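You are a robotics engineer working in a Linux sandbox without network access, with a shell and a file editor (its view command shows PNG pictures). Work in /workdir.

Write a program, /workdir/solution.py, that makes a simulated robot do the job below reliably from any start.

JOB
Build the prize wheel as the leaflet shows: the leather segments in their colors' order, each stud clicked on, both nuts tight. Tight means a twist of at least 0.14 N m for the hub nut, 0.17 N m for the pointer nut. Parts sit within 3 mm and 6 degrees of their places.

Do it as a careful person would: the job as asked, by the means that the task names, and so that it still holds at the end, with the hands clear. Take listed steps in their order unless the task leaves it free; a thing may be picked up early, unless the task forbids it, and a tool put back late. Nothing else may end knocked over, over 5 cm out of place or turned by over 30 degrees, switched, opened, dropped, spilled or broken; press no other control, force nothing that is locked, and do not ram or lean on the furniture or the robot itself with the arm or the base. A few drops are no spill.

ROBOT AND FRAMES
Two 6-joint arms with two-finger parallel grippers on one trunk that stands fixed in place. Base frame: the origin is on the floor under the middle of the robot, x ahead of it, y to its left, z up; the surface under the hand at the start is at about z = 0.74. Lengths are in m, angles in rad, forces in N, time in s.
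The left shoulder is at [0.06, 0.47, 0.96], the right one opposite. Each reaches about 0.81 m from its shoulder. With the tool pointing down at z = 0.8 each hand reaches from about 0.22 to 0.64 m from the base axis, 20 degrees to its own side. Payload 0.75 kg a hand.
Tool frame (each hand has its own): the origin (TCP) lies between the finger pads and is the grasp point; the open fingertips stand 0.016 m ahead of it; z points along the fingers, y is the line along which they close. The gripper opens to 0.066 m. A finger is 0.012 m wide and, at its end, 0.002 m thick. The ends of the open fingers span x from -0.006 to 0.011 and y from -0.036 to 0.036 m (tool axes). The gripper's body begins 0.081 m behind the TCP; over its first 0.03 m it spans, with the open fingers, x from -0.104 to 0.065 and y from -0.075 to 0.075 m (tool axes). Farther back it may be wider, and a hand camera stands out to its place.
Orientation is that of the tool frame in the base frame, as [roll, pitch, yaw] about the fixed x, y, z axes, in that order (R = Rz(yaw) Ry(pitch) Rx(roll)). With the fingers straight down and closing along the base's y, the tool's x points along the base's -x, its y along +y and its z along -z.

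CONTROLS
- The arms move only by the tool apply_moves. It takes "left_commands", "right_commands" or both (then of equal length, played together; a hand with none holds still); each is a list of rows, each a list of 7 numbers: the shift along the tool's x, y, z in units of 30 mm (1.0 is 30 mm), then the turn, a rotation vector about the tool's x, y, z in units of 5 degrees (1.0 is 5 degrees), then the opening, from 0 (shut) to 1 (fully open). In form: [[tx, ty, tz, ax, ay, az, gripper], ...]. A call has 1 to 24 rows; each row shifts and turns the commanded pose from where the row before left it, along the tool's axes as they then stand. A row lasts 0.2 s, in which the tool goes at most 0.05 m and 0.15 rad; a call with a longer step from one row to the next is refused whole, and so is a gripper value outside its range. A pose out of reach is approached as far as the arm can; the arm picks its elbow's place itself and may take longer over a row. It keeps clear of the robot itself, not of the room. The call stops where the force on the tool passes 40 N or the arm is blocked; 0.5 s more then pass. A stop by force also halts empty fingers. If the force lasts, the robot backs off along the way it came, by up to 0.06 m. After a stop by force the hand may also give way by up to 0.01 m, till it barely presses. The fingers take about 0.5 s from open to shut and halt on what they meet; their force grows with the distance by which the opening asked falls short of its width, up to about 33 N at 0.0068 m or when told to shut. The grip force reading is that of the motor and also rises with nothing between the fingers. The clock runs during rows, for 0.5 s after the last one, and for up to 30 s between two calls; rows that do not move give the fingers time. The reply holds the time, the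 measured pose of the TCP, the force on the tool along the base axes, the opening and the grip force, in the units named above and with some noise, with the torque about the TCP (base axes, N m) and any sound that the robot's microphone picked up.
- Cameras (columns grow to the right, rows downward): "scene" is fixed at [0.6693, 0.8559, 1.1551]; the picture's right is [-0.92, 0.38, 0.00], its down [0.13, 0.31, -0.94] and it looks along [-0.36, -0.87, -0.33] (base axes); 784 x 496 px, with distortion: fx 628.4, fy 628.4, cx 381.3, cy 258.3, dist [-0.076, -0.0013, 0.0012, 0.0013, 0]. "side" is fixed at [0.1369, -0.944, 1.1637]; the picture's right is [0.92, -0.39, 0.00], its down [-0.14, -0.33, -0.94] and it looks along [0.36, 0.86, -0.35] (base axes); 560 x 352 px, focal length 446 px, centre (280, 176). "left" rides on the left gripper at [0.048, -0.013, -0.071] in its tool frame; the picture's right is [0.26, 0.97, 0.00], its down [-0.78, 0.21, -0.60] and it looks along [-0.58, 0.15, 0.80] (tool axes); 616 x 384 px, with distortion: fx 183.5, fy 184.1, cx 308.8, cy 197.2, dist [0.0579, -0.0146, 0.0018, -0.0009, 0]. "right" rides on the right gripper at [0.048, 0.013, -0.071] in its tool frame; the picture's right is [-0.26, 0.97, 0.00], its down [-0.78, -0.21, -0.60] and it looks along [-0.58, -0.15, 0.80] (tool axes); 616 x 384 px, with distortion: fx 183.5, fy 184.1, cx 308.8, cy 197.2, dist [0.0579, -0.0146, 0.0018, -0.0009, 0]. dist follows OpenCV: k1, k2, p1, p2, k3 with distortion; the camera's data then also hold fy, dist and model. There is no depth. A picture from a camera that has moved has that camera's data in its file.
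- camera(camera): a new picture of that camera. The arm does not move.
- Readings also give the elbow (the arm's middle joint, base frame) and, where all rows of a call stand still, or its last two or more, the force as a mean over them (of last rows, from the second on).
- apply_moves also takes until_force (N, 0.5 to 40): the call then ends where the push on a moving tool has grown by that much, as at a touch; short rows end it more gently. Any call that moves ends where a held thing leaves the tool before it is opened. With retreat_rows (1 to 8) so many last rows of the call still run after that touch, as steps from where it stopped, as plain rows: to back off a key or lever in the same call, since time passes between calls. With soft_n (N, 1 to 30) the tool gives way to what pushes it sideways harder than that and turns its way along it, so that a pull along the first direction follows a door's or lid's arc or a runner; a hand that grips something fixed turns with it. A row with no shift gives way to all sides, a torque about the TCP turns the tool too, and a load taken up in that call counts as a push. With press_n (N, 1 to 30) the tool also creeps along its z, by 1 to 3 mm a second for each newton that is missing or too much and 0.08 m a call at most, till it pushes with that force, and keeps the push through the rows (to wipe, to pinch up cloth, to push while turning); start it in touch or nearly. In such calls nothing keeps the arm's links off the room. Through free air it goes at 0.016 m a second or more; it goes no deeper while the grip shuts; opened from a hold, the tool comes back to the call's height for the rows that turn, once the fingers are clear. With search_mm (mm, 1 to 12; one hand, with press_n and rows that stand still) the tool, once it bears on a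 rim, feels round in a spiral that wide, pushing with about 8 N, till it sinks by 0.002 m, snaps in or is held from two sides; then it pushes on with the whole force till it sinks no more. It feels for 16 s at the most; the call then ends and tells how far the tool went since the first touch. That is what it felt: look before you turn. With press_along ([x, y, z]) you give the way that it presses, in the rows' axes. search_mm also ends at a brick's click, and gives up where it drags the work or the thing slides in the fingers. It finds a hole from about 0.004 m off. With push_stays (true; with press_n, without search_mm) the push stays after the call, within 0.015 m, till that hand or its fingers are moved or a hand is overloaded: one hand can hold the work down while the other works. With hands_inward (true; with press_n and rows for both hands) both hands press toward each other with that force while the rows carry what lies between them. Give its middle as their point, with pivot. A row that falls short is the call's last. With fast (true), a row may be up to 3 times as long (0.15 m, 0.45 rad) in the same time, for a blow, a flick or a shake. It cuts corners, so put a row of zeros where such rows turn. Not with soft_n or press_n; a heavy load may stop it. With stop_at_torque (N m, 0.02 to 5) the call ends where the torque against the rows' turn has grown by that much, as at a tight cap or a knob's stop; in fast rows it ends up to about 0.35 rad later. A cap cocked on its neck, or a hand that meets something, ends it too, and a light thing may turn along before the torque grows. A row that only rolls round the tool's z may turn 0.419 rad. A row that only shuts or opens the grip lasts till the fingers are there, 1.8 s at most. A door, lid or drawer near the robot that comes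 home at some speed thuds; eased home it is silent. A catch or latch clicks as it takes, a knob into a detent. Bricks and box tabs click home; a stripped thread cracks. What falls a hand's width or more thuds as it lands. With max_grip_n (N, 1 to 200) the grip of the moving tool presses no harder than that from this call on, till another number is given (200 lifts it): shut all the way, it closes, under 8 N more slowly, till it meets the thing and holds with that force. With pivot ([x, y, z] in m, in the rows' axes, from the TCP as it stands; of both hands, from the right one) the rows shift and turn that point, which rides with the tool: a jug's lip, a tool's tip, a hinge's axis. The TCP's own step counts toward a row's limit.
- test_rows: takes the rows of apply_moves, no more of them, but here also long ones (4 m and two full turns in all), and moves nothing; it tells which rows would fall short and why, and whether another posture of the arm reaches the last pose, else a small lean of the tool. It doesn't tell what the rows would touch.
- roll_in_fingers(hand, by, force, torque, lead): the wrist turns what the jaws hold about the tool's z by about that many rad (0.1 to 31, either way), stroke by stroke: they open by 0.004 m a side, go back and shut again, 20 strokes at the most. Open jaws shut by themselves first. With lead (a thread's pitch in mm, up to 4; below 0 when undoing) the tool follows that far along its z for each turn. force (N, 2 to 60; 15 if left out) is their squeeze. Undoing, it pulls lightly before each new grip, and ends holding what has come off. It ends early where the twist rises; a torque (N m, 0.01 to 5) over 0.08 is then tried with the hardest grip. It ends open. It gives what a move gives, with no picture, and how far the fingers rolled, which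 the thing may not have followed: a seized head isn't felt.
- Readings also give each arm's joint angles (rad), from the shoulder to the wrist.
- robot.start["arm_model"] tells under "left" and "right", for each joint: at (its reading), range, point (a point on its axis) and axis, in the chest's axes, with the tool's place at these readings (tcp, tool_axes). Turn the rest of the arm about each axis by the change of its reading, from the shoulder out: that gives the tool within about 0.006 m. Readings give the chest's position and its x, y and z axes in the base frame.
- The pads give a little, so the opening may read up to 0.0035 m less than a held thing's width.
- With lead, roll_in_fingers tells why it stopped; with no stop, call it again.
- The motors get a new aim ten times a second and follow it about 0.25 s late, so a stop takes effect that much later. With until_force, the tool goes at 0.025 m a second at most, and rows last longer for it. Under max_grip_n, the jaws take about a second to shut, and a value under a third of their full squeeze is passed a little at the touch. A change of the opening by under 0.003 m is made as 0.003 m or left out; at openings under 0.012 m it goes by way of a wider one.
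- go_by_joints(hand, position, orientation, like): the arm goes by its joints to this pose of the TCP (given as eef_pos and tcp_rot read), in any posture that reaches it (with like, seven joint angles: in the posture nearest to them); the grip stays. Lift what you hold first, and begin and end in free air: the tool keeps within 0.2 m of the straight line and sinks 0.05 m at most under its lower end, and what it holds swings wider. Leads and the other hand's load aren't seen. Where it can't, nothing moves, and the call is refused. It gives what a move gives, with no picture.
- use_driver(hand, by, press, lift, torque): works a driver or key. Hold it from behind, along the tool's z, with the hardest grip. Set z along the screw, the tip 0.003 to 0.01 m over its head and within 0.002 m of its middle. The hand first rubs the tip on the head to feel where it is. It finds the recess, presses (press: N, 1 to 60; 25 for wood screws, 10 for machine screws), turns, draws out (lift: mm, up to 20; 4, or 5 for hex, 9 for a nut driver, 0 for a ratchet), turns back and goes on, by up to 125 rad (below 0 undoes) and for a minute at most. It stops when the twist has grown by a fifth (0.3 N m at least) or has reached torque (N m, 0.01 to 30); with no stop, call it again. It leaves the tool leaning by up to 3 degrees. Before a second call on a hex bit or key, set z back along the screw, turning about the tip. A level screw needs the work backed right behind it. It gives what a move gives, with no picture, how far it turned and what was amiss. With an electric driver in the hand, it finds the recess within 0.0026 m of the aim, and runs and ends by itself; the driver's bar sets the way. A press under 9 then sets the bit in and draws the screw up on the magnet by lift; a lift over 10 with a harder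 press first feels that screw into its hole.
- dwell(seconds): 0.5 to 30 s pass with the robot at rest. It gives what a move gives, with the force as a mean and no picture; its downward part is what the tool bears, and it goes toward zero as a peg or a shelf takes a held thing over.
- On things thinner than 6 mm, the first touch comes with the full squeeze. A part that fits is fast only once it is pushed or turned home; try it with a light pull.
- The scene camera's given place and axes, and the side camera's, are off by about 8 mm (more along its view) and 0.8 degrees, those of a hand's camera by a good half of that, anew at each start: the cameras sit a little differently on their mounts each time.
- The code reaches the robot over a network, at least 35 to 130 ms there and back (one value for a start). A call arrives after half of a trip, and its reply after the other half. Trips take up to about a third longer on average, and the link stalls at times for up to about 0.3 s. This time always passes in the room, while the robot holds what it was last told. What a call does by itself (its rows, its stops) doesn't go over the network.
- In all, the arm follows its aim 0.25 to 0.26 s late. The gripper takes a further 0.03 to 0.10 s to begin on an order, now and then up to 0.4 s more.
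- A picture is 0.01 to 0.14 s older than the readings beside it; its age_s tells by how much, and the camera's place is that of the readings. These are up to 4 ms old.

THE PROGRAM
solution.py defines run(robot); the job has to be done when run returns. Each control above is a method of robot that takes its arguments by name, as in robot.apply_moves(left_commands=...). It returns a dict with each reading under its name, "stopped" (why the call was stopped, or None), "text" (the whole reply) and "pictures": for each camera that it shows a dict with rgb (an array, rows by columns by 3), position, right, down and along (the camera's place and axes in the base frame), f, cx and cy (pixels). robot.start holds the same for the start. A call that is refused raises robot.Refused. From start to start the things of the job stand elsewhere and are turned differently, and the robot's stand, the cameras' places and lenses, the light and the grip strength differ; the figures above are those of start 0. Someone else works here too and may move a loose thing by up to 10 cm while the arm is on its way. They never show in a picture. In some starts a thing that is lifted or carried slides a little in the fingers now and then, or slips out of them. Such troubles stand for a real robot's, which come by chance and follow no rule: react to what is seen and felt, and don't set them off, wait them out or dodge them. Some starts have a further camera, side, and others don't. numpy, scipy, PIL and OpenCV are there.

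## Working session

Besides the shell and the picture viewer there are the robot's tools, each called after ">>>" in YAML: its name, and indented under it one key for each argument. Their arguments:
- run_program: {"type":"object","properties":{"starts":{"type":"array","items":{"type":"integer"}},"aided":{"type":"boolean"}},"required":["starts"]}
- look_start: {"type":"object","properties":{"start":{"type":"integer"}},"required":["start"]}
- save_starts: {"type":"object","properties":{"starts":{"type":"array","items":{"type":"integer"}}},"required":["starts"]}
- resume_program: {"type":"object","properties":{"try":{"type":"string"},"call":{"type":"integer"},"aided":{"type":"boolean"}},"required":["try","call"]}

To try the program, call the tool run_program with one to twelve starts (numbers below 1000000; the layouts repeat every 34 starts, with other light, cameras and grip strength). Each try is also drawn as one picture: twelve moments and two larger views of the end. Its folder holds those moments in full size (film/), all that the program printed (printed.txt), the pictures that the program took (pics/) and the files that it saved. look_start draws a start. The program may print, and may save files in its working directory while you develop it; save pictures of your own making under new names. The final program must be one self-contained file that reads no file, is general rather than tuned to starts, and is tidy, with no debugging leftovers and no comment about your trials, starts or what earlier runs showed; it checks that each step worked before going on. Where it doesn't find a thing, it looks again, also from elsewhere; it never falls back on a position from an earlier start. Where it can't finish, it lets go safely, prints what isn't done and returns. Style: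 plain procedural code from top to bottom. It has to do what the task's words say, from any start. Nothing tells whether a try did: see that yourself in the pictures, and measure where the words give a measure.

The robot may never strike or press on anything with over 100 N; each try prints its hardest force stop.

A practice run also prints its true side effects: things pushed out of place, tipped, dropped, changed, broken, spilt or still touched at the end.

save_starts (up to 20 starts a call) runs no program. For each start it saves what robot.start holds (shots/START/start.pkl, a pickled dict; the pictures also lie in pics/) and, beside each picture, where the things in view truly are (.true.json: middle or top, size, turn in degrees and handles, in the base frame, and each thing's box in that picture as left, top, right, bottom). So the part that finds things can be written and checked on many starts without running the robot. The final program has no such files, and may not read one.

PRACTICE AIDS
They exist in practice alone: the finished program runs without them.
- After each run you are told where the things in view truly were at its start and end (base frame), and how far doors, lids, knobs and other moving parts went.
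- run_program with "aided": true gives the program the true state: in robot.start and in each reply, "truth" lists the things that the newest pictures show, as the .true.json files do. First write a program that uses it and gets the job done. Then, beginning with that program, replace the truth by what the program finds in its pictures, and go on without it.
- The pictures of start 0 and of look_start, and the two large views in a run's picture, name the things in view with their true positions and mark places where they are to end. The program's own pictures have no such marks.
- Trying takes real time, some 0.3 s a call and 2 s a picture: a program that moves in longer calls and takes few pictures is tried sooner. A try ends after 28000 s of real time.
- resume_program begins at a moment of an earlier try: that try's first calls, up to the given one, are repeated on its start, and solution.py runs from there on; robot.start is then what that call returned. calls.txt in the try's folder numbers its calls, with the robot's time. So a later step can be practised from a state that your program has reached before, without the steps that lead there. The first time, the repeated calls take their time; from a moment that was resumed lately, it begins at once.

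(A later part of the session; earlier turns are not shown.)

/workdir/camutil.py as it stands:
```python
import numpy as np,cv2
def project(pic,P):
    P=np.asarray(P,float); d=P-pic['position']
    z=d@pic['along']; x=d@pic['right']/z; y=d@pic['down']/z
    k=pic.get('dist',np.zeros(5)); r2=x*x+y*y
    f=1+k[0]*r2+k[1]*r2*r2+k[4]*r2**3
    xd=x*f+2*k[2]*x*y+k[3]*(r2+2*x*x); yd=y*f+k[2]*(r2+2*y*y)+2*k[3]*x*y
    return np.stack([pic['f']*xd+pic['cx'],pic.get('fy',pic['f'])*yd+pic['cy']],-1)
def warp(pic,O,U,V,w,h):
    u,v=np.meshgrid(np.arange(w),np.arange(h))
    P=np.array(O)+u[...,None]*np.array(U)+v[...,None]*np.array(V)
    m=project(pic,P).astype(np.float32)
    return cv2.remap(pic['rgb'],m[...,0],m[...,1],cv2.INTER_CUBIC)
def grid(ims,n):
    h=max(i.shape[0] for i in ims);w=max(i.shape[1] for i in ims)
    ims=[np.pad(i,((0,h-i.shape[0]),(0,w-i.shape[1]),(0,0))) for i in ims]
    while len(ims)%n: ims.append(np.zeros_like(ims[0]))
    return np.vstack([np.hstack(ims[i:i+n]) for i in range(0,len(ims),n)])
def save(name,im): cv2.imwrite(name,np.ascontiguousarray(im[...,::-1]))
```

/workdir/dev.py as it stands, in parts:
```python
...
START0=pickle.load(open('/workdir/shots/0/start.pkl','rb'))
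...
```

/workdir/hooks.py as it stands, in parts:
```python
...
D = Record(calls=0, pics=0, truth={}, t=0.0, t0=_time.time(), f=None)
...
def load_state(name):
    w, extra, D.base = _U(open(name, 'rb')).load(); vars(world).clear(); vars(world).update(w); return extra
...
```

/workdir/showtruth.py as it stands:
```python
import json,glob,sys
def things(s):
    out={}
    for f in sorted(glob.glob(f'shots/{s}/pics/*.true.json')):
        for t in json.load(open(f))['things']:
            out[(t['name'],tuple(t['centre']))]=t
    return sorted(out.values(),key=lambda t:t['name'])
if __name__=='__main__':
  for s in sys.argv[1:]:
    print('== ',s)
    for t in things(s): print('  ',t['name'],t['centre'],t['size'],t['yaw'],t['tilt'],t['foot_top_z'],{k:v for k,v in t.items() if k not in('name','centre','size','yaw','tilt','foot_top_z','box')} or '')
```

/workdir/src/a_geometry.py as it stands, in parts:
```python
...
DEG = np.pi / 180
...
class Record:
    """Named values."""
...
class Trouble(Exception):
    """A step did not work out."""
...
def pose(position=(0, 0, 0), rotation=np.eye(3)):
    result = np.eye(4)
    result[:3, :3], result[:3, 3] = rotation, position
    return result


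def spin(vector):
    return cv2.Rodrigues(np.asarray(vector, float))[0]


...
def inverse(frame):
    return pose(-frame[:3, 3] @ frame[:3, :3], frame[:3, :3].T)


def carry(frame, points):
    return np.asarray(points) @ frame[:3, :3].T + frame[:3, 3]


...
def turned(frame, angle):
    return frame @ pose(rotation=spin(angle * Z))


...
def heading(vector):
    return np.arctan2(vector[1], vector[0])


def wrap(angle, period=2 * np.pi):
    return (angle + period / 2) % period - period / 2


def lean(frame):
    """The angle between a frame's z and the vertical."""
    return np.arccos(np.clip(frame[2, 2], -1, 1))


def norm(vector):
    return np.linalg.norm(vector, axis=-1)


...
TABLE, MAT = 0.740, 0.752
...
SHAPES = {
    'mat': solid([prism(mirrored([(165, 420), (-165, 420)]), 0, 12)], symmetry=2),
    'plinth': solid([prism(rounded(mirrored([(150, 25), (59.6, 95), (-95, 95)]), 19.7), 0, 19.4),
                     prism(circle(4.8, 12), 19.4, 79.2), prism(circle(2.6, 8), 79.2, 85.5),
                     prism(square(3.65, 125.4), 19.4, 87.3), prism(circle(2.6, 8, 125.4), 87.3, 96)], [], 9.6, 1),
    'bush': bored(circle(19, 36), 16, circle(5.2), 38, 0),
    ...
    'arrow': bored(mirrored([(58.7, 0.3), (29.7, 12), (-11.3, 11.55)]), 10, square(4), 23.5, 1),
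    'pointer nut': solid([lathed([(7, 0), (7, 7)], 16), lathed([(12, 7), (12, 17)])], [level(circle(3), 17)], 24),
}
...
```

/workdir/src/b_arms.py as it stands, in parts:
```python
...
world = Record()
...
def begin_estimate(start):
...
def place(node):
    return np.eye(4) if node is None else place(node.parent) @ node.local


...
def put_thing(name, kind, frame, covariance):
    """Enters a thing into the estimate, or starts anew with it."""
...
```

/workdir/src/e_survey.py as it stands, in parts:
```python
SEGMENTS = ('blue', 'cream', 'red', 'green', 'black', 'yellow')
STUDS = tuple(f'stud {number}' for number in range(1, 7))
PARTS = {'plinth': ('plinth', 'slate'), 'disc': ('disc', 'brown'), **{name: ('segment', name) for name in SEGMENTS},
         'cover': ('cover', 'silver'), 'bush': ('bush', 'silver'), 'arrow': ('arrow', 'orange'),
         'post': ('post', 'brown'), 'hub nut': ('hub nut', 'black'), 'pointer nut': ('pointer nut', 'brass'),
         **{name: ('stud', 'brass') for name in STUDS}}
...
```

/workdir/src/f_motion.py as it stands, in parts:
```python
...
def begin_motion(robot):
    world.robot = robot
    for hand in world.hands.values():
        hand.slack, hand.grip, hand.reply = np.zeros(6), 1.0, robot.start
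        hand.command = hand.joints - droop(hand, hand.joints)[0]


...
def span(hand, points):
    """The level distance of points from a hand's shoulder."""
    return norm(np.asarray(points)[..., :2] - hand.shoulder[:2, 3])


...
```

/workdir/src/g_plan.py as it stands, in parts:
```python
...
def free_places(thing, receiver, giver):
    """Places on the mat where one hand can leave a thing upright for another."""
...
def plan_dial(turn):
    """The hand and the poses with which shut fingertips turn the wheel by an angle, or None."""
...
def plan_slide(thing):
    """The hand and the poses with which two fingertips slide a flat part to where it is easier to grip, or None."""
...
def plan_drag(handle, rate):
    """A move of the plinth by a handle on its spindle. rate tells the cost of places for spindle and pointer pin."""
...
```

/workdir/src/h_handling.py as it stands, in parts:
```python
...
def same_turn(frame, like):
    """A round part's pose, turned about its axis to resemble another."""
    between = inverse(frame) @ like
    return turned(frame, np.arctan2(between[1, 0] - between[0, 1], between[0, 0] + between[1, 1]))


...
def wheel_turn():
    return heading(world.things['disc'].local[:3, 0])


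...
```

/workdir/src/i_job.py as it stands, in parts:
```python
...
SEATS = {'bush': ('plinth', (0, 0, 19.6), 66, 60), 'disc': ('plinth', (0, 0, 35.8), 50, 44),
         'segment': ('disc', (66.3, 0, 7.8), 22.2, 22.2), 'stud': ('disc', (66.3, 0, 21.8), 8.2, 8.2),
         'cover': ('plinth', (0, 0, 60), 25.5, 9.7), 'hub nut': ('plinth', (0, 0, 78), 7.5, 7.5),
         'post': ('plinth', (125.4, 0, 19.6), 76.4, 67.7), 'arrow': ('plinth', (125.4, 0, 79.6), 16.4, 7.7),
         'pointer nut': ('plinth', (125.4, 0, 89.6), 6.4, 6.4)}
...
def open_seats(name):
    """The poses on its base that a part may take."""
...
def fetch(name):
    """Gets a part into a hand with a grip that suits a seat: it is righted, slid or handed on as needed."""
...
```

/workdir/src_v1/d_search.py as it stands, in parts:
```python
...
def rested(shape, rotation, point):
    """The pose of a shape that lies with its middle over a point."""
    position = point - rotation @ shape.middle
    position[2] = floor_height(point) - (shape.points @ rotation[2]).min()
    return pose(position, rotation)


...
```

```bash
cd /workdir; cat > t11.py <<'E'
from dev import *
import dev, time
from showtruth import things
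G=vars(dev)
def synth(s):
    begin_estimate(START0); begin_motion(Record(start=START0))
    put_thing('mat','mat',pose([0.46,-0.05,TABLE]),np.eye(6)*1e-8); n=0
    for t in things(s):
        w=t['name'].split();name=w[0] if 'segment' in w else w[-1]
        if name=='stud': n+=1;name='stud %d'%n
        if name not in PARTS: continue
        kind=PARTS[name][0];R=spin((t['yaw']+(90 if name=='plinth' else 0))*DEG*Z)
        if t['tilt']>30: R=R@spin(min(t['tilt'],180)*DEG*Y)
        F=rested(SHAPES[kind],R,np.array(t['centre']))
        if 3<t['tilt']<=30: F[2,3]=MAT
        put_thing(name,kind,F,np.eye(6)*1e-8)
def real(path): 
    D.robot=None; load_state(path)
OUT=[]
def _log(*a):
    if a[0]=='PLAN':
        OUT.append('%s:%s'%(a[1][:3]+a[1][-1:]*(a[1][-1].isdigit()),'-' if not a[2] else '%s%d%s/%.1f'%(a[2][0][0],a[2][1],'@%d'%a[2][2] if a[2][2] else '',a[2][3])))
    elif a[0] in('RELAY','RIGHT','TROUBLE','DRAG'): OUT.append(' '.join(str(np.round(x,2)) if not isinstance(x,(str,Exception)) else str(x) for x in a))
def _take(thing,plan): plan.hand.held=thing
def _put(hand,target):
    t=hand.held;hand.held=None;l=lean(target)
    t.local=rested(t.shape,same_turn(np.eye(4),target)[:3,:3] if l<45*DEG else spin(90*DEG*Y),carry(target,t.shape.middle))
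def _turn(goal,tol):
    d=world.things['disc']
    for _ in range(8):
        rest=wrap(goal-wheel_turn())
        if abs(rest)<tol: return
        step=rest/np.ceil(abs(rest)/(75*DEG));p=plan_dial(step)
        if not p: step/=2;p=plan_dial(step)
        if not p: raise Trouble('dial')
        OUT.append('D'+p.hand.name[0]);d.local=turned(d.local,step)
def _slide(t):
    p=plan_slide(t) if t.kind in('segment','arrow') else None
    if not p: raise Trouble('noslide '+t.name)
    m=p.tools[-1]@inverse(p.tools[0]);OUT.append('SLIDE %.0fmm %.0f'%(norm((m@t.local-t.local)[:3,3])*1e3,heading(m[:,0])/DEG));t.local=m@t.local
def _drag(handle,rate):
    for _ in range(3):
        p=plan_drag(handle,rate)
        if not p: return
        _log('DRAG',p.hand.name,p.tilt,p.shift[:2]);P=world.things['plinth'];P.local=pose(p.shift)@P.local
def _mount(name):
    if name not in world.things:
        kind=PARTS[name][0];th=put_thing(name,kind,pose([0.42,0.3,MAT]),np.eye(6)*1e-8);L=world.hands['left'];th.local=free_places(th,L,L)[0].frame
    p=fetch(name);t=world.things[name];base=world.things[SEATS[t.kind][0]]
    seat=min(open_seats(name),key=lambda seat:norm((place(base)@seat-p.target)[:3,3]))
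    t.parent=base;t.local=same_turn(seat,inverse(place(base))@p.target);t.mounted=True;p.hand.held=None
G.update(log=_log,take=_take,put_down=_put,turn_wheel=_turn,slide=_slide,locate=lambda n:world.things[n])
def go(s):
    OUT.clear();t0=time.time();synth(int(s)) if s.isdigit() else real(s);T=world.things
    try:
        if span(world.hands['left'],place(T['plinth'])[:3,3])>0.7: _drag(T['plinth'],near_both_arms)
        for name in('bush','disc')+SEGMENTS+STUDS: _mount(name)
        _drag(T['disc'],under_right_arm);_mount('cover');_turn(-heading(T['red'].local[:3,3]),2*DEG)
        for name in('hub nut','post','arrow','pointer nut'): _mount(name)
    except Trouble as e: OUT.append('FAIL %s'%e)
    return '%s [%.0fs] '%(s,time.time()-t0)+' '.join(OUT)
if __name__=='__main__':
    from multiprocessing import Pool
    for r in Pool(2).imap(go,sys.argv[1:]): print(r,flush=True)
E
python3 - <<'E'
import pickle,sys
sys.path.insert(0,'/workdir')
from dev import *
D.robot=None;load_state('runs/013_start0/st_bush.pkl')
for n in('mat','arrow','plinth'):t=world.things[n];print(n,place(t)[:3,3],heading(place(t)[:,0])/DEG)
E
timeout 550 python3 t11.py 0 2 20 29
```

```text
mat [ 0.477 -0.061  0.74 ] 0.12325897745619643
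arrow [0.617 0.077 0.752] 151.97288566348587
plinth [ 0.448 -0.062  0.752] 0.3130752752199204
0 [24s] bus:l-30/3.4 dis:l25/2.0 blu:r0/1.3 cre:r0/1.2 red:r0/1.7 gre:r0@75/2.9 Dr Dr gre:r0/1.6 bla:r0@60/2.3 Dr bla:r0/1.1 yel:r-20/3.3 stu1:l10/2.1 stu2:l10/2.2 stu3:l10@-60/3.4 Dr stu3:l10/2.1 stu4:l10@-75/3.2 Dr Dr stu4:l10/1.9 stu5:l20/3.1 stu6:l10@-120/3.5 Dr Dr stu6:l10/1.9 DRAG right 0 [-0.07 -0.1 ] cov:l-40/3.8 Dr hub:- RELAY hub nut left 0 0.62 [0.34 0.   0.75] hub:r0/0.0 pos:r-35/2.9 arr:- SLIDE 64mm -35 arr:- RELAY arrow left -10 2.74 [0.32 0.02 0.75] arr:r0/0.4 poi:- RELAY pointer nut left 0 0.62 [0.34 0.   0.75] poi:r0/0.0
2 [5s] bus:l5/1.3 dis:l5/0.5 blu:r0/2.0 cre:r-15/2.5 red:- SLIDE 21mm -35 red:r-15@135/4.7 Dl Dl red:r-15/3.0 gre:r10/2.4 bla:r0@90/3.5 Dl Dl bla:r0/2.1 yel:- FAIL noslide yellow
20 [24s] DRAG right 0 [-0.07  0.04] bus:r10/1.9 dis:l45/3.9 blu:r0/1.2 cre:r0/1.6 red:r0/1.4 gre:r0/1.1 bla:r0/1.4 yel:r-5/2.0 stu1:l-30/3.4 stu2:l-30/3.4 RIGHT stud 3 right 4.48 20.0 stu3:r0/1.2 stu4:r5/1.7 stu5:l-40/4.4 RELAY stud 5 left 0 0.62 [0.34 0.   0.75] stu5:r0/1.2 stu6:l-40/4.4 RELAY stud 6 left 0 0.62 [0.34 0.   0.75] stu6:r0/1.2 cov:r-10/1.1 Dr hub:- RELAY hub nut left 0 0.62 [0.34 0.   0.75] hub:r0/0.0 pos:r0/0.3 arr:- SLIDE 67mm -20 arr:r30/2.6 poi:- RELAY pointer nut left 0 0.62 [0.34 0.   0.75] poi:r0/0.0
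29 [2s] DRAG right 0 [-0.11  0.  ] bus:r25/3.2 dis:l45/4.1 blu:r0/1.3 cre:r0/1.6 red:- FAIL noslide red
```

```bash
cd /workdir; sed -i "s/(90 if name=='plinth' else 0)/(90 if name=='plinth' else -90 if name=='arrow' else 0)/; s/pose(\[0.46,-0.05,TABLE\])/pose([0.477,-0.06,TABLE])/" t11.py
```

```text
(no output)
```

>>> run_program:
  starts: [1,9,6]
  aided: true

```text
start 1: the program ran to its end; ended at 1059 s after 705 calls; force stops 0; side effects: none; picture: runs/021_start1/film.png
truly, at the start (base frame, m): wheel plinth middle [0.428, -0.06, 0.8], turned -90.0 degrees; nylon bush middle [0.352, 0.165, 0.76], turned -90.0 degrees; wheel disc middle [0.531, 0.304, 0.769], turned 167.0 degrees; red leather segment middle [0.524, -0.245, 0.759], turned 0.0 degrees; cream leather segment middle [0.328, -0.46, 0.759], turned 176.0 degrees; blue leather segment middle [0.407, -0.217, 0.759], turned 0.0 degrees; yellow leather segment middle [0.567, -0.46, 0.759], turned 30.0 degrees; black leather segment middle [0.568, -0.338, 0.759], turned 97.0 degrees; green leather segment middle [0.294, -0.219, 0.759], turned 143.0 degrees; hub cover middle [0.43, 0.098, 0.761], turned -90.0 degrees; pointer post middle [0.358, 0.098, 0.782], turned -90.0 degrees; pointer arrow middle [0.497, 0.102, 0.757], turned -147.0 degrees; dome stud middle [0.271, 0.333, 0.759], turned 24.0 degrees; dome stud middle [0.25, 0.273, 0.747], turned 90.0 degrees; dome stud middle [0.335, 0.368, 0.747], turned 66.0 degrees; dome stud middle [0.283, -0.078, 0.759], turned -102.0 degrees
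truly, at the end (base frame, m): wheel plinth middle [0.427, -0.058, 0.8], turned -90.0 degrees; nylon bush middle [0.399, -0.058, 0.78], turned 59.0 degrees; wheel disc middle [0.399, -0.058, 0.805], turned 0.0 degrees; red leather segment middle [0.453, -0.028, 0.803], turned 30.0 degrees; cream leather segment middle [0.4, 0.004, 0.803], turned 90.0 degrees; blue leather segment middle [0.345, -0.026, 0.803], turned 149.0 degrees; yellow leather segment middle [0.345, -0.088, 0.803], turned -149.0 degrees; black leather segment middle [0.399, -0.12, 0.803], turned -91.0 degrees; green leather segment middle [0.453, -0.09, 0.803], turned -30.0 degrees; hub cover middle [0.43, 0.098, 0.761], turned -90.0 degrees; pointer post middle [0.358, 0.098, 0.782], turned -90.0 degrees; pointer arrow middle [0.497, 0.103, 0.757], turned -147.0 degrees; dome stud middle [0.4, 0.008, 0.818], turned 51.0 degrees; dome stud middle [0.309, 0.182, 0.76], turned -20.0 degrees; dome stud middle [0.335, 0.368, 0.747], turned 66.0 degrees; dome stud middle [0.399, -0.124, 0.818], turned 22.0 degrees
754, in mount
    raise Trouble(f'the {name} could not be mounted')
<run_path>.Trouble: the stud 5 could not be mounted

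calls 705 pics 198 real 1440

start 9: the program ran to its end; ended at 773 s after 577 calls; force stops 2, the hardest at 42 N; side effects: pw stud2 is still touched; pw black is still touched; picture: runs/021_start9/film.png
truly, at the start (base frame, m): wheel plinth middle [0.428, -0.16, 0.8], turned -90.0 degrees; nylon bush middle [0.352, 0.065, 0.76], turned -90.0 degrees; wheel disc middle [0.511, 0.237, 0.769], turned 161.0 degrees; red leather segment middle [0.524, -0.345, 0.759], turned 0.0 degrees; cream leather segment middle [0.304, -0.543, 0.759], turned 113.0 degrees; blue leather segment middle [0.397, -0.364, 0.759], turned -21.0 degrees; yellow leather segment middle [0.582, -0.528, 0.759], turned 40.0 degrees; black leather segment middle [0.438, -0.494, 0.759], turned 99.0 degrees; green leather segment middle [0.289, -0.348, 0.759], turned 3.0 degrees; hub cover middle [0.42, 0.027, 0.761], turned -142.0 degrees; pointer post middle [0.302, -0.018, 0.782], turned -19.0 degrees; pointer arrow middle [0.527, -0.002, 0.757], turned -90.0 degrees; dome stud middle [0.332, 0.252, 0.759], turned 47.0 degrees; dome stud middle [0.268, 0.172, 0.759], turned 82.0 degrees; dome stud middle [0.309, 0.17, 0.759], turned 75.0 degrees; dome stud middle [0.291, 0.099, 0.759], turned -10.0 degrees
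truly, at the end (base frame, m): wheel plinth middle [0.355, -0.148, 0.8], turned -89.0 degrees; nylon bush middle [0.328, -0.149, 0.78], turned -109.0 degrees; wheel disc middle [0.306, -0.02, 0.8], turned 157.0 degrees; red leather segment middle [0.245, -0.026, 0.804], turned -175.0 degrees; cream leather segment middle [0.282, -0.073, 0.82], turned -115.0 degrees; blue leather segment middle [0.343, -0.068, 0.814], turned -52.0 degrees; yellow leather segment middle [0.368, -0.015, 0.793], turned 4.0 degrees; black leather segment middle [0.331, 0.032, 0.777], turned 65.0 degrees; green leather segment middle [0.269, 0.027, 0.782], turned 128.0 degrees; hub cover middle [0.42, 0.027, 0.761], turned -142.0 degrees; pointer post middle [0.293, -0.045, 0.78], turned -8.0 degrees; pointer arrow middle [0.527, -0.002, 0.757], turned -90.0 degrees; dome stud middle [0.268, 0.034, 0.795], turned 32.0 degrees; dome stud middle [0.333, 0.04, 0.789], turned 69.0 degrees; dome stud middle [0.291, 0.099, 0.759], turned -10.0 degrees; dome stud middle [0.353, -0.004, 0.759], turned -16.0 degrees
on the tool passed its limit at 42 N (the readings are from after the stop); the commanded pose is now the measured one

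calls 577 pics 128 real 1213

start 6: the program ran to its end; ended at 934 s after 687 calls; force stops 0; side effects: pw knob is still touched; picture: runs/021_start6/film.png
truly, at the start (base frame, m): wheel plinth middle [0.428, -0.01, 0.8], turned -90.0 degrees; nylon bush middle [0.416, 0.289, 0.76], turned -104.0 degrees; wheel disc middle [0.563, 0.363, 0.769], turned 7.0 degrees; red leather segment middle [0.549, -0.215, 0.759], turned 9.0 degrees; cream leather segment middle [0.3, -0.345, 0.759], turned 18.0 degrees; blue leather segment middle [0.431, -0.195, 0.759], turned 0.0 degrees; yellow leather segment middle [0.571, -0.339, 0.759], turned 95.0 degrees; black leather segment middle [0.412, -0.403, 0.759], turned 103.0 degrees; green leather segment middle [0.329, -0.213, 0.759], turned -40.0 degrees; hub cover middle [0.43, 0.148, 0.761], turned -90.0 degrees; pointer post middle [0.354, 0.162, 0.782], turned -2.0 degrees; pointer arrow middle [0.505, 0.165, 0.757], turned 152.0 degrees; dome stud middle [0.275, 0.372, 0.759], turned 52.0 degrees; dome stud middle [0.296, 0.453, 0.747], turned -173.0 degrees; dome stud middle [0.268, 0.328, 0.759], turned -93.0 degrees; dome stud middle [0.283, 0.083, 0.759], turned 108.0 degrees
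truly, at the end (base frame, m): wheel plinth middle [0.406, -0.172, 0.8], turned -90.0 degrees; nylon bush middle [0.378, -0.173, 0.78], turned -57.0 degrees; wheel disc middle [0.378, -0.173, 0.805], turned 152.0 degrees; red leather segment middle [0.44, -0.171, 0.803], turned 2.0 degrees; cream leather segment middle [0.407, -0.119, 0.803], turned 61.0 degrees; blue leather segment middle [0.345, -0.12, 0.803], turned 121.0 degrees; yellow leather segment middle [0.316, -0.175, 0.803], turned -179.0 degrees; black leather segment middle [0.349, -0.227, 0.803], turned -119.0 degrees; green leather segment middle [0.41, -0.226, 0.803], turned -59.0 degrees; hub cover middle [0.378, -0.173, 0.821], turned 162.0 degrees; pointer post middle [0.354, 0.162, 0.782], turned -2.0 degrees; pointer arrow middle [0.505, 0.165, 0.757], turned 152.0 degrees; dome stud middle [0.41, -0.115, 0.819], turned 15.0 degrees; dome stud middle [0.444, -0.171, 0.819], turned -116.0 degrees; dome stud middle [0.413, -0.229, 0.818], turned -71.0 degrees; dome stud middle [0.344, -0.117, 0.819], turned -173.0 degrees
'hub nut')
    ~~~~~^^^^^^^^^^^
  File "solution.py", line 1747, in mount
    raise SystemError('nut')
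SystemError: nut

calls 687 pics 170 real 1403
```

```bash
cd /workdir; grep -v -E "look|STATE|grasp|held|ready|touch" runs/021_start6/log.txt | cut -c1-170 | head -230
```

```text
[26 36] missing []
[26 36] PLAN bush ('left', 5, 0, np.float64(1.55))
[48 82] bear [-0.1 -0.8 58.6 -0.1 -0.1  0.1] [ 1.9 -3.7  7.7]
[49 85] stir [ 0.9 -0.5 55.4  0.2 -0.5 -0.1] [ 14.1 -20.3  -1.8]
[50 87] lower [ 0.6 -0.7 -0.2 -0.1 -0.4 -0.1] [ 1.2 -1.8  4. ]
[54 90] LEFT bush [ 0.4 -0.  -0.5 -0.1 -0.8  0. ] T:[-6. -4.  0.] y-145 t0 z[0.772, 0.788]
[54 90] PLAN disc ('left', 10, 0, np.float64(0.68))
[74 110] bear [ 1.9  1.9 44.5  0.2 -0.3 -0.1] [-0.1  0.4  4.9]
[75 114] stir [ 2.4  1.6 44.3  0.4 -0.5 -0.1] [ 10.3 -15.6  -0.3]
[76 117] stir [ 2.3  1.2 44.3  0.2 -0.3 -0.1] [ 12.2 -16.2  -1.3]
[85 124] bear [-0.1  0.5 38.9  0.2 -0.  -0.2] [-2.6  2.5  1.2]
[86 126] lower [ 0.3  0.2  0.7 -0.2 -0.3 -0.4] [ 1.6 -3.5  6.3]
[90 129] LEFT disc [ 0.3  0.2  0.5  0.   0.1 -0. ] T:[-6. -4. -1.] y-30 t0 z[0.788, 0.822]
[90 129] PLAN blue ('right', 0, 0, np.float64(1.2))
[95 140] TROUBLE the blue cannot be gripped as planned
[100 152] not found blue 0
[109 175] located blue [ 0.409 -0.259  0.759] lean 0 T:[-7. -1. -0.] y0 t0 z[0.752, 0.766]
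[109 175] PLAN blue ('right', 0, 0, np.float64(1.21))
[128 194] bear [-2.7 -0.  16.2 -0.1  0.2 -0.1] [2.8 1.6 3.6]
[129 195] lower [-2.9 -1.3  0.3 -0.3  0.4 -0. ] [-10.1 -10.6   6.1]
[133 198] LEFT blue [-1.2 -1.3  1.3  0.9  0.5  0. ] T:[-5. -2. -2.] y-60 t0 z[0.796, 0.81]
[133 198] PLAN cream ('right', 0, 0, np.float64(1.51))
[150 220] bear [ 1.5 -1.4 22.1  0.1  0.  -0.4] [-1.1 -0.8  9.9]
[151 223] stir [ 1.9 -0.3 21.9 -0.1  0.3 -0.4] [ -6.4 -10.1   5.3]
[158 228] bear [-0.2  0.  17.5 -0.1 -0.3 -0.2] [-1.7 -4.   2.1]
[159 230] lower [ 0.4  0.7  0.6  0.2 -0.  -0.2] [-0.2  1.6  6.5]
[163 233] LEFT cream [-1.1 -0.4  0.7  1.3  0.3 -0. ] T:[-6. -2. -1.] y-121 t0 z[0.796, 0.81]
[163 233] PLAN red None
[168 244] stroke [ 0.4  2.3 -1.7 -0.2  0.1 -0.5] [-1.1 -0.9 -0.9  0.1  0.2  0.9]
[174 255] located red [ 0.555 -0.215  0.759] lean 0 T:[-8. -1.  0.] y5 t0 z[0.752, 0.766]
[174 255] PLAN red ('right', 15, 0, np.float64(3.03))
[193 283] bear [ 0.1 -2.6 16.3 -0.8 -0.1 -0.1] [1.8 1.8 3. ]
[194 284] lower [ 0.9 -1.9  0.  -0.7 -0.2 -0.1] [ 0.5 -1.8  6.5]
[198 288] LEFT red [-0.3  0.2 -0.2 -0.4  0.6 -0. ] T:[-6. -1. -0.] y180 t0 z[0.796, 0.81]
[198 288] PLAN green ('right', -10, 0, np.float64(2.46))
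[219 313] bear [-2.5 -1.9 15.6 -0.3  0.9 -0.2] [1.  0.9 2.5]
[220 314] lower [-0.9 -0.7  0.5 -0.1  0.4 -0.3] [ 1.1 -0.6  5.4]
[224 317] LEFT green [-0.5  0.1  0.4  0.4  0.3 -0. ] T:[-7. -2. -1.] y120 t0 z[0.796, 0.81]
[224 317] PLAN black ('right', 0, 105, np.float64(2.65))
[224 317] wheel 104.99999999999999
[230 329] stroke [ 0.5  0.5  0.1 -0.   0.1  0. ] [ 0.3  5.5 -0.4 -0.5  0.  -0.1]
[233 331] dial error 4.18326302862056 disc [0.4, -0.009, 0.805] y22 t0 z0.788
[233 331] wheel 52.256459226327785
[238 339] stroke [ 0.7  1.5 -0.2 -0.3  0.1  0.2] [ 0.9  4.7 -0.6 -0.4  0.4 -0.2]
[241 341] dial error -2.095702475219829 disc [0.4, -0.009, 0.805] y75 t0 z0.788
[241 341] wheel 2.4253801103258117
[241 341] PLAN black ('right', 0, 0, np.float64(1.11))
[262 364] bear [-1.  -3.8 12.8 -0.9  0.8 -0.4] [ -5.3 -12.4   1.4]
[263 365] lower [-0.1 -1.8 -0.  -0.4  0.3 -0.1] [-4.5 -7.8  5.9]
[267 368] LEFT black [-0.3  1.   1.1 -1.1 -0.7  0. ] T:[-6. -1. -1.] y165 t0 z[0.796, 0.81]
[267 368] PLAN yellow ('right', 25, 0, np.float64(3.11))
[286 389] bear [-3.  -1.3 15.6  0.1  1.2 -0.5] [0.7 0.5 3. ]
[287 390] lower [-1.4 -0.5  0.2  0.2  0.4 -0.1] [-0.9 -1.7  5.2]
[291 393] LEFT yellow [-0.9  0.8  0.8  0.2  0.2  0. ] T:[-5. -2. -1.] y106 t0 z[0.796, 0.81]
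[297 410] located stud 1 [0.305 0.194 0.76 ] lean 0 T:far
[297 410] PLAN stud 1 ('left', 0, 0, np.float64(1.21))
[317 431] bear [ 0.6 -0.1  5.9 -0.2 -0.3  0. ] [-2.5  1.8  5. ]
[318 434] stir [-0.1 -0.4  3.3  0.2 -0.4 -0.5] [  9.2 -13.6  -2.2]
[319 435] lower [-0.1 -0.4  0.2 -0.1 -0.3 -0.4] [-4.2  3.   5.4]
[320 436] push 10 [ 0.7  0.1 -1.3] [ 1.7 -3.1 11.4]
[321 437] push 18 [ 0.5  0.  -2.4] [-1.  -2.1 17.4]
[322 438] push 25 [ 1.1  0.1 -2.6] [-5.2  2.8 23.8]
[323 439] push 31 [ 1.7  0.3 -2.2] [-0.9 -2.8 28.1]
[328 443] LEFT stud 1 [ 0.8 -0.   1.   0.   0.1  0. ] T:far
[333 454] located stud 2 [0.333 0.113 0.76 ] lean 0 T:far
[333 454] PLAN stud 2 ('left', 0, 0, np.float64(1.24))
[350 474] bear [-0.8 -0.4  6.4 -0.3 -0.1  0. ] [ 3.2 -7.8 10.7]
[351 477] stir [ 1.3  3.   0.8  0.5 -0.3 -0.2] [  9.2 -14.8  -2.7]
[352 478] lower [ 1.1  1.6 -1.  -0.1 -0.3 -0.1] [ 2.3 -3.8  6.7]
[353 479] push 10 [ 0.7  0.4 -1.6] [ 1.8 -7.7 15.4]
[354 480] push 18 [ 0.8  1.2 -1.8] [ 2.8 -6.9 21.9]
[355 481] push 25 [ 0.9  1.9 -1.6] [-4.2  2.2 27.2]
[356 482] push 31 [ 1.1  2.2 -1.8] [-4.2  0.  33. ]
[361 486] LEFT stud 2 [ 0.9 -1.2  0.6 -0.3  0.3 -0. ] T:far
[366 496] located stud 3 [0.288 0.085 0.76 ] lean 0 T:[-5. -2. -1.] y108 t0 z[0.752, 0.767]
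[366 496] PLAN stud 3 ('left', 5, 0, np.float64(1.71))
[385 518] bear [-0.6  1.9  1.2  0.1  0.2 -0.1] [-3.6  2.3  2.6]
[386 519] lower [-0.1  1.4 -0.3  0.1 -0.  -0.2] [ 0.7 -2.2  5.4]
[387 520] push 10 [-0.3  0.1 -1.1] [-4.8  3.1 11.3]
[388 521] push 18 [-1.5  0.7 -1.7] [-1.2 -1.1 18.6]
[389 522] push 25 [-1.7  0.8 -1.9] [  6.9 -10.8  27. ]
[390 523] push 31 [-2.3  0.9 -2. ] [-10.2   4.8  30. ]
[395 527] LEFT stud 3 [ 0.1 -0.3  0.2 -0.1  0.   0. ] T:[-6. -2.  1.] y112 t0 z[0.811, 0.826]
[400 538] located stud 4 [0.272 0.331 0.759] lean 1 T:[-4. -3. -0.] y-93 t0 z[0.752, 0.767]
[400 538] PLAN stud 4 ('left', 10, 0, np.float64(2.31))
[418 562] bear [-0.7  0.3  7.7  0.1 -0.  -0. ] [ 1.3 -4.1  6.3]
[419 565] stir [ 0.5 -0.6  7.5  0.1 -0.5 -0.2] [  9.1 -16.5   0. ]
[427 572] bear [-0.8 -0.4  7.2  0.1 -0.1 -0.2] [-3.2  3.9  6.7]
[428 575] stir [-0.3 -0.1  7.2  0.2 -0.4 -0.3] [  8.7 -16.7   0. ]
[437 582] bear [-1.8  2.  -0.4  0.8  0.2 -0.3] [-1.9  1.6  5.5]
[438 583] lower [-0.8  0.3 -0.5  0.3 -0.1 -0.1] [ 3.7 -3.6  7.4]
[439 584]    REPLY apply_moves {} ['heard: snap']
[439 584] push 10 [-0.6  0.6 -1.3] [  6.9 -10.5  14. ]
[440 585] push 18 [-1.3  1.1 -1.6] [ 3.  -6.7 19.7]
[441 586] push 25 [-1.8  1.6 -1.9] [-0.3  0.6 24.7]
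[442 587] push 31 [-2.2  2.  -2.1] [  7.5 -18.5  33.6]
[447 591] LEFT stud 4 [ 0.7  0.7 -0.  -0.3 -0.2  0. ] T:[-6. -1. -0.] y-148 t0 z[0.81, 0.825]
[452 603] located stud 5 [0.279 0.375 0.76 ] lean 0 T:[-4. -3. -1.] y52 t0 z[0.752, 0.767]
[452 603] PLAN stud 5 ('left', 0, 90, np.float64(2.64))
[452 603] wheel 90.0
[458 622] stroke [ 0.7 -0.6  0.2 -0.1  0.1  0.1] [ 0.6  4.7 -0.1 -0.2  0.  -0. ]
[461 624] dial error 0.0 disc [0.4, -0.009, 0.805] y117 t0 z0.788
[461 624] wheel 48.36333710542481
[466 633] stroke [-0.5  0.2  0.4 -0.2 -0.1  0.2] [ 0.3  4.6 -0.1 -0.5 -0.3 -0. ]
[469 635] dial error 2.2903706144932126 disc [0.4, -0.009, 0.805] y163 t0 z0.788
[469 635] wheel -0.28734712817060376
[469 635] PLAN stud 5 ('left', 0, 0, np.float64(1.21))
[492 663] bear [-0.4  0.5  1.3  0.2 -0.2 -0.3] [-2.8  2.8  1.9]
[493 664] lower [-0.2  0.1  0.9  0.  -0.4 -0.3] [1.3 0.  6. ]
[494 665] push 10 [ 0.3 -0.3 -2. ] [-0.8  0.3 11.7]
[495 666] push 18 [ 0.1 -0.3 -2.2] [-5.1  3.  17.4]
[496 667] push 25 [ 0.5 -0.6 -2.7] [ 2.6 -5.8 26.9]
[497 668] push 31 [ 0.7 -0.8 -2.7] [-4.3  1.2 29.4]
[502 672] LEFT stud 5 [ 0.6 -0.6  0.7  0.1  0.  -0. ] T:[-6. -3. -0.] y28 t0 z[0.811, 0.826]
[507 683] located stud 6 [0.3   0.457 0.747] lean 90 T:[-4. -4. -0.] y-173 t89 z[0.738, 0.757]
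[507 683] RIGHT stud 6 left 3.6146603344431107 14.99227455076568
[525 708] put down [ 0.8 -1.8 -1.2  0.2  0.4 -0.4]
[535 726] located stud 6 [0.312 0.371 0.76 ] lean 0 T:[-5. -4. -1.] y-14 t0 z[0.752, 0.767]
[535 726] PLAN stud 6 ('left', 0, 60, np.float64(2.43))
[535 726] wheel 59.99999999999998
[541 745] stroke [ 0.2  0.7  0.3 -0.3 -0.2  0.1] [-0.9  1.4 -0.5 -0.1 -0.3 -0.2]
[544 747] dial error 1.232702932225383 disc [0.4, -0.009, 0.805] y-136 t0 z0.788
[544 747] wheel -0.3820589974836478
[544 747] PLAN stud 6 ('left', 0, 0, np.float64(1.21))
[562 770] bear [-0.4  0.6  2.8  0.4 -0.3 -0.6] [ 1.7 -1.3  3.8]
[563 770] lower [-1.5  0.  -0.   0.3 -0.2 -0.5] [-2.8  3.2  6.4]
[564 771] push 10 [ 0.5 -0.1 -1.7] [ 5.9 -5.3 12.1]
[565 772] push 18 [ 0.7 -0.1 -1.9] [ 0.7 -2.  18.9]
[566 773] push 25 [ 1.1 -0.1 -2.3] [ 3.6 -6.3 27.1]
[567 774] push 31 [ 1.5 -0.2 -2.4] [-4.4  2.  30.2]
[572 779] LEFT stud 6 [ 0.5 -0.8  1.2  0.3  0.1  0. ] T:[-6. -3. -1.] y-39 t0 z[0.811, 0.826]
[572 779] DRAG right 5 [-0.03 -0.15  0.  ]
[582 799] dragged [-0.023 -0.164 -0.   ] [ 8.2 14.7 -0.1]
[588 804] plinth [ 0.384 -0.171  0.753] 0.493553599426436 plinth [0.406, -0.172, 0.8] y-90 t0 z0.752; disc [0.378, -0.173, 0.805] y-136 t0 z0.788
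[588 804] PLAN cover ('left', 45, 0, np.float64(4.02))
[588 804] RELAY cover left 0 0.3687956110883384 [0.34  0.    0.752]
[603 825] put down [ 0.   2.   1.4 -0.2 -0.  -0. ]
[607 828] PLAN cover ('right', 0, 0, np.float64(0.0))
[625 853] bear [-0.4 -0.1  4.9 -0.   0.1 -0.2] [-2.4 -1.3  2.5]
[626 854] lower [-0.3 -0.  -0.8 -0.2  0.3 -0.1] [0.7 1.4 3.8]
[630 857] LEFT cover [ 0.1  0.9 -2.4 -0.8 -0.1 -0. ] T:[-7. -1.  2.] y-127 t0 z[0.812, 0.83]
[630 857] wheel -73.01054950873038
[635 865] stroke [ 1.1 -0.7  0.  -0.6 -0.1  0.5] [ 1.6  3.7  0.5 -0.4  0.1 -0.3]
[638 867] dial error 0.03835069971588499 disc [0.378, -0.173, 0.805] y153 t0 z0.788
[638 867] wheel -2.132289133197953
[643 873] stroke [ 0.5  0.7  0.2 -0.   0.   0. ] [ 1.2  1.2  0.3 -0.2  0.3  0.2]
[646 875] dial error 0.36405869757222237 disc [0.378, -0.173, 0.805] y152 t0 z0.788
[646 875] wheel -1.0004309987216087
[652 891] located hub nut [0.447 0.214 0.764] lean 0 T:far
[652 891] PLAN hub nut None
[652 891] RELAY hub nut left 0 0.4905054509534475 [0.34  0.    0.752]
[666 908] put down [-0.9  1.3 -0.3 -0.2  0.   0. ]
[670 911] PLAN hub nut ('right', 0, 0, np.float64(0.0))
[687 934] Traceback (most recent call last):
  File "solution.py", line 1827, in run
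    experiment(D.robot)
    ~~~~~~~~~~^^^^^^^^^
  File "solution.py", line 1840, in experiment
    mount('hub nut')
    ~~~~~^^^^^^^^^^^
  File "solution.py", line 1747, in mount
    raise SystemError('nut')
SystemError: nut

[687 934] END 170 pics 1403 s real
```

```bash
cd /workdir; grep -h REPLY runs/021_start*/log.txt | cut -c1-200; for s in 6 1 9; do echo == $s; grep -E -A12 "grasp stud" runs/021_start$s/log.txt | grep -E "grasp|held" | cut -c1-100; grep -E "push 10|LEFT stud" runs/021_start$s/log.txt | cut -c1-120; done
```

```text
[372 502]    REPLY apply_moves {} ['heard: snap']
[406 544]    REPLY apply_moves {} ['heard: snap']
[439 595]    REPLY apply_moves {} ['heard: snap']
[535 754]    REPLY apply_moves {} ['heard: snap']
[439 584]    REPLY apply_moves {} ['heard: snap']
[440 597]    REPLY apply_moves {} ['heard: snap']
[511 686]    REPLY apply_moves {} ['heard: snap']
[569 762]    REPLY apply_moves {} ['heard: snap']
[571 764]    REPLY apply_moves {} ['stops so far: 1, the hardest at 40 N', 'stopped in row 2 (left hand): the force on the tool passed its limit at 40 N (the readings are from after the stop); the com
[572 764]    REPLY apply_moves {} ['stops so far: 1, the hardest at 40 N']
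[573 767]    REPLY apply_moves {} ['stops so far: 1, the hardest at 40 N']
[574 770]    REPLY apply_moves {} ['stops so far: 1, the hardest at 40 N']
[576 771]    REPLY apply_moves {} ['stops so far: 1, the hardest at 40 N']
[577 773]    REPLY apply_moves {} ['stops so far: 2, the hardest at 42 N', 'stopped in row 2 (left hand): the force on the tool passed its limit at 42 N (the readings are from after the stop); the com
== 6
[304 420] grasp stud 1 [ 0.2  0.8  0.4 -0.1 -0.1  0.4]
[307 422] held 0.014 [ 0.6 -0.5  0.4  0.1  0.1  0.3]
[307 422] STATE stud 1_held call 307
[339 464] grasp stud 2 [ 0.1  0.2 -0.6  0.   0.  -0.1]
[342 466] held 0.014 [ 0.2 -0.5 -0.1 -0.  -0.1  0.2]
[342 466] STATE stud 2_held call 342
[375 509] grasp stud 3 [-0.8 -0.1  0.3 -0.3 -0.   0.2]
[378 511] held 0.014 [ 0.5  0.1  0.6 -0.1  0.3  0.8]
[378 511] STATE stud 3_held call 378
[407 551] grasp stud 4 [-1.   0.6 -0.   0.1 -0.2 -0.4]
[410 553] held 0.014 [0.3 0.2 0.4 0.4 0.4 0.1]
[410 553] STATE stud 4_held call 410
[479 650] grasp stud 5 [-1.2  1.4 -0.   0.1  0.6 -0.2]
[482 652] held 0.014 [-0.5  0.2  0.3 -0.1 -0.5 -0.7]
[482 652] STATE stud 5_held call 482
[517 696] grasp stud 6 [-0.   0.5 -0.4 -0.2  0.7  0.8]
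[520 698] held 0.014 [ 1.1  0.2  0.8 -0.8 -0.4  0.3]
[552 760] grasp stud 6 [ 0.1  0.4  0.4 -0.1  0.4  0.7]
[555 762] held 0.014 [ 0.3  0.2  0.4 -0.1 -0.2  0.6]
[555 762] STATE stud 6_held call 555
[320 436] push 10 [ 0.7  0.1 -1.3] [ 1.7 -3.1 11.4]
[328 443] LEFT stud 1 [ 0.8 -0.   1.   0.   0.1  0. ] T:far
[353 479] push 10 [ 0.7  0.4 -1.6] [ 1.8 -7.7 15.4]
[361 486] LEFT stud 2 [ 0.9 -1.2  0.6 -0.3  0.3 -0. ] T:far
[387 520] push 10 [-0.3  0.1 -1.1] [-4.8  3.1 11.3]
[395 527] LEFT stud 3 [ 0.1 -0.3  0.2 -0.1  0.   0. ] T:[-6. -2.  1.] y112 t0 z[0.811, 0.826]
[439 584] push 10 [-0.6  0.6 -1.3] [  6.9 -10.5  14. ]
[447 591] LEFT stud 4 [ 0.7  0.7 -0.  -0.3 -0.2  0. ] T:[-6. -1. -0.] y-148 t0 z[0.81, 0.825]
[494 665] push 10 [ 0.3 -0.3 -2. ] [-0.8  0.3 11.7]
[502 672] LEFT stud 5 [ 0.6 -0.6  0.7  0.1  0.  -0. ] T:[-6. -3. -0.] y28 t0 z[0.811, 0.826]
[564 771] push 10 [ 0.5 -0.1 -1.7] [ 5.9 -5.3 12.1]
[572 779] LEFT stud 6 [ 0.5 -0.8  1.2  0.3  0.1  0. ] T:[-6. -3. -1.] y-39 t0 z[0.811, 0.826]
== 1
[359 490] grasp stud 1 [ 0.1 -0.   0.8 -0.1  0.3 -0.4]
[362 492] held 0.0142 [ 0.5 -0.5  0.7 -0.4 -0.5 -0.7]
[362 492] STATE stud 1_held call 362
[391 530] grasp stud 2 [-0.1 -0.2 -0.8  0.1  0.1  0.6]
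[394 532] held 0.0142 [ 0.5 -0.3 -0.6 -0.1 -0.4  0.6]
[394 532] STATE stud 2_held call 394
[424 580] grasp stud 3 [-0.   0.1  0.8  0.1 -0.   0.3]
[427 582] held 0.014 [-0.2  0.1  0.6 -0.2 -0.2  0.9]
[427 582] STATE stud 3_held call 427
[519 737] grasp stud 4 [-0.4 -0.4 -0.3  0.3  0.   0.2]
[522 739] held 0.014 [ 0.2  0.6  0.6 -0.4 -0.4  3. ]
[522 739] STATE stud 4_held call 522
[595 858] grasp stud 5 [ 0.5  0.1 -1.8 -0.3  0.3 -0.2]
[598 860] held 0.014 [ 0.2  0.7 -1.2  0.2  1.8  1.4]
[372 502] push 10 [ 0.2 -0.2 -1.9] [ 5.  -7.4 14.3]
[380 509] LEFT stud 1 [ 0.  -0.  -0.1 -0.  -0.   0. ] T:far
[405 544] push 10 [-0.9  0.4 -1.5] [ 8.1 -8.2 12.4]
[413 552] LEFT stud 2 [-0.1  0.  -0.5 -0.  -0.1 -0. ] T:far
[439 595] push 10 [-0.2 -0.8 -1.6] [-2.5 -0.6 12.3]
[447 602] LEFT stud 3 [ 0.4 -0.6 -0.1 -0.4 -0.  -0. ] T:[-9.  2. -0.] y-50 t0 z[0.81, 0.825]
[534 752] push 10 [ 0.   0.2 -1.4] [ 2.1 -2.8 12. ]
[542 760] LEFT stud 4 [-0.2 -0.1 -0.4 -0.1 -0.   0. ] T:[-7.  3. -0.] y51 t0 z[0.81, 0.825]
== 9
[426 581] grasp stud 1 [ 0.3  0.5  0.2 -0.   0.2  0.2]
[429 583] held 0.0139 [ 0.9 -0.5 -0.4 -0.4 -0.5 -0.3]
[429 583] STATE stud 1_held call 429
[458 629] grasp stud 2 [ 0.4 -0.8  0.7 -0.1  0.5 -0. ]
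[461 631] held 0.0139 [ 0.3  0.7  0.3  1.1 -0.1  1.4]
[461 631] STATE stud 2_held call 461
[532 720] grasp stud 3 [-0.7 -0.2  0.1  0.   0.3  0.1]
[535 722] held 0.0139 [ 0.2  0.  -0.1 -0.3 -0.1  0.3]
[535 722] STATE stud 3_held call 535
[439 596] push 10 [ 0.4  0.1 -0.8] [ 3.  -7.  11.6]
[447 604] LEFT stud 1 [ 0.2 -0.1  0.  -0.1 -0.2 -0. ] T:[ 0.  5. -1.] y24 t0 z[0.81, 0.825]
[510 685] push 10 [ 0.1 -0.8 -1.4] [ 0.  -0.1 12.9]
[518 692] LEFT stud 2 [-0.  -0.  -0.2  0.  -0.2  0. ] T:far
[568 761] push 10 [ 0.9 -0.8 -0. ] [-1.   4.5 13.6]
```

```bash
cd /workdir; grep -v -E "STATE|ready|touch" runs/021_start9/log.txt | cut -c1-170 | tail -75; echo; grep -E "TROUBLE|not found|located|RIGHT|RELAY|PLAN stud" runs/021_start1/log.txt | cut -c1-150
```

```text
[532 720] grasp stud 3 [-0.7 -0.2  0.1  0.   0.3  0.1]
[535 722] look stud 3 True 0.96
[535 722] held 0.0139 [ 0.2  0.  -0.1 -0.3 -0.1  0.3]
[537 726] look stud 3 True 0.97 plinth True 0.76 disc True 0.56
[539 727] look stud 3 True 0.97 plinth True 0.76 disc False 0.49
[545 733] bear [ 1.7  0.3  6.3 -0.1 -0.1  0.2] [0.  0.5 7.7]
[546 736] stir [ 1.8  1.1  6.1 -0.3  0.   0.5] [  8.8 -17.8   0.1]
[549 738] look stud 3 True 0.97 plinth True 0.80 disc False 0.51
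[555 744] bear [ 1.8  0.1  6.6 -0.  -0.3  0.1] [ 6.9 -9.5  8. ]
[556 748] stir [-0.3  1.7  6.7  0.2 -0.   0.1] [  8.8 -18.   -1. ]
[559 749] look stud 3 True 0.93 plinth True 0.75 disc False 0.50
[565 756] bear [ 0.6 -0.2  6.3  0.1  0.2 -0.3] [-1.4  2.2  5.4]
[566 759] stir [-1.1  0.   0.1  0.8  0.5 -0.5] [  5.2 -12.   -4.9]
[567 760] lower [ 2.1 -2.1 -1.4 -0.1 -0.4 -0.1] [ 3.7 -7.1  8.1]
[568 761] push 10 [ 0.9 -0.8 -0. ] [-1.   4.5 13.6]
[569 762]    REPLY apply_moves {} ['heard: snap']
[569 762] push 18 [ 0.2  0.5 -1.1] [ 6.  -9.1 21.1]
[570 763] push 25 [-2.1  2.1 -2.7] [ 4.  -3.9 25.8]
[571 764]    REPLY apply_moves {} ['stops so far: 1, the hardest at 40 N', 'stopped in row 2 (left hand): the force on the tool passed its limit at 40 N (the readings are
[571 764] TROUBLE the left arm was stopped: stopped in row 2 (left hand): the force on the tool passed its limit at 40 N (the readings are from after the stop); the comma
[572 764]    REPLY apply_moves {} ['stops so far: 1, the hardest at 40 N']
[573 767]    REPLY apply_moves {} ['stops so far: 1, the hardest at 40 N']
[574 770]    REPLY apply_moves {} ['stops so far: 1, the hardest at 40 N']
[575 770] look stud 3 False 0.48 mat None 0.92
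[576 771]    REPLY apply_moves {} ['stops so far: 1, the hardest at 40 N']
[577 773]    REPLY apply_moves {} ['stops so far: 2, the hardest at 42 N', 'stopped in row 2 (left hand): the force on the tool passed its limit at 42 N (the readings are
[577 773] Traceback (most recent call last):
  File "solution.py", line 1744, in mount
    click_on(plan.hand)
    ~~~~~~~~^^^^^^^^^^^
  File "solution.py", line 1694, in click_on
    follow(hand, [joints] * 2, force=-push * Z)
    ~~~~~~^^^^^^^^^^^^^^^^^^^^^^^^^^^^^^^^^^^^^
  File "solution.py", line 900, in follow
    drive(hand, aims)
    ~~~~~^^^^^^^^^^^^
  File "solution.py", line 1806, in drive
    before = hand.command.copy(), hand.joints.copy(); ok = _drive(hand, path, **o)
                                                           ~~~~~~^^^^^^^^^^^^^^^^^
  File "solution.py", line 884, in drive
    raise Trouble(f'the {hand.name} arm was stopped: {hand.reply["stopped"]}')
<run_path>.Trouble: the left arm was stopped: stopped in row 2 (left hand): the force on the tool passed its limit at 40 N (the readings are from after the stop); the com

During handling of the above exception, another exception occurred:

Traceback (most recent call last):
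  File "solution.py", line 1827, in run
    experiment(D.robot)
    ~~~~~~~~~~^^^^^^^^^
  File "solution.py", line 1836, in experiment
    for name in ('bush', 'disc') + SEGMENTS + STUDS: mount(name)
                                                     ~~~~~^^^^^^
  File "solution.py", line 1753, in mount
    recover()
    ~~~~~~~^^
  File "solution.py", line 1729, in recover
    put_down(hand, end.frame @ thing.local)
    ~~~~~~~~^^^^^^^^^^^^^^^^^^^^^^^^^^^^^^^
  File "solution.py", line 1440, in put_down
    glide(hand, goal(), force=-1.5 * Z)
    ~~~~~^^^^^^^^^^^^^^^^^^^^^^^^^^^^^^
  File "solution.py", line 912, in glide
    follow(hand, line(hand, place(hand), goal, spacing), **options)
    ~~~~~~^^^^^^^^^^^^^^^^^^^^^^^^^^^^^^^^^^^^^^^^^^^^^^^^^^^^^^^^^
  File "solution.py", line 900, in follow
    drive(hand, aims)
    ~~~~~^^^^^^^^^^^^
  File "solution.py", line 1806, in drive
    before = hand.command.copy(), hand.joints.copy(); ok = _drive(hand, path, **o)
                                                           ~~~~~~^^^^^^^^^^^^^^^^^
  File "solution.py", line 884, in drive
    raise Trouble(f'the {hand.name} arm was stopped: {hand.reply["stopped"]}')
<run_path>.Trouble: the left arm was stopped: stopped in row 2 (left hand): the force on the tool passed its limit at 42 N (the readings are from after the stop); the com

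[577 773] END 128 pics 1213 s real

[353 480] located stud 1 [0.308 0.095 0.76 ] lean 0 T:far
[353 480] PLAN stud 1 ('left', 0, 0, np.float64(1.54))
[385 519] located stud 2 [0.308 0.141 0.76 ] lean 0 T:far
[385 519] PLAN stud 2 ('left', 10, 0, np.float64(2.03))
[419 568] located stud 3 [ 0.291 -0.079  0.76 ] lean 0 T:[-8.  1. -1.] y-102 t0 z[0.752, 0.767]
[419 568] PLAN stud 3 ('right', 5, 0, np.float64(1.67))
[453 618] not found stud 4 0
[464 645] not found stud 4 1
[494 693] not found stud 4 2
[494 693] TROUBLE the stud 4 is not to be found
[494 693] PLAN stud 4 ('left', 5, 75, np.float64(3.03))
[511 721] PLAN stud 4 ('left', 5, 0, np.float64(1.72))
[547 771] not found stud 5 0
[558 799] not found stud 5 1
[588 849] not found stud 5 2
[588 849] TROUBLE the stud 5 is not to be found
[588 849] RIGHT stud 5 left 9.446436020760157 45.48571037887919
[612 886] not found stud 5 0
[623 912] not found stud 5 1
[653 961] not found stud 5 2
[653 961] TROUBLE the stud 5 is not to be found
[653 961] RIGHT stud 5 left 4.595475604429434 25.00001720145317
[657 968] TROUBLE the stud 5 cannot be gripped as planned
[662 979] not found stud 5 0
[673 1006] not found stud 5 1
[703 1054] not found stud 5 2
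[703 1054] TROUBLE the stud 5 is not to be found
[703 1054] RIGHT stud 5 left 4.597919130061613 25.00049674813062
[705 1059] TROUBLE the stud 5 is not where it was
```

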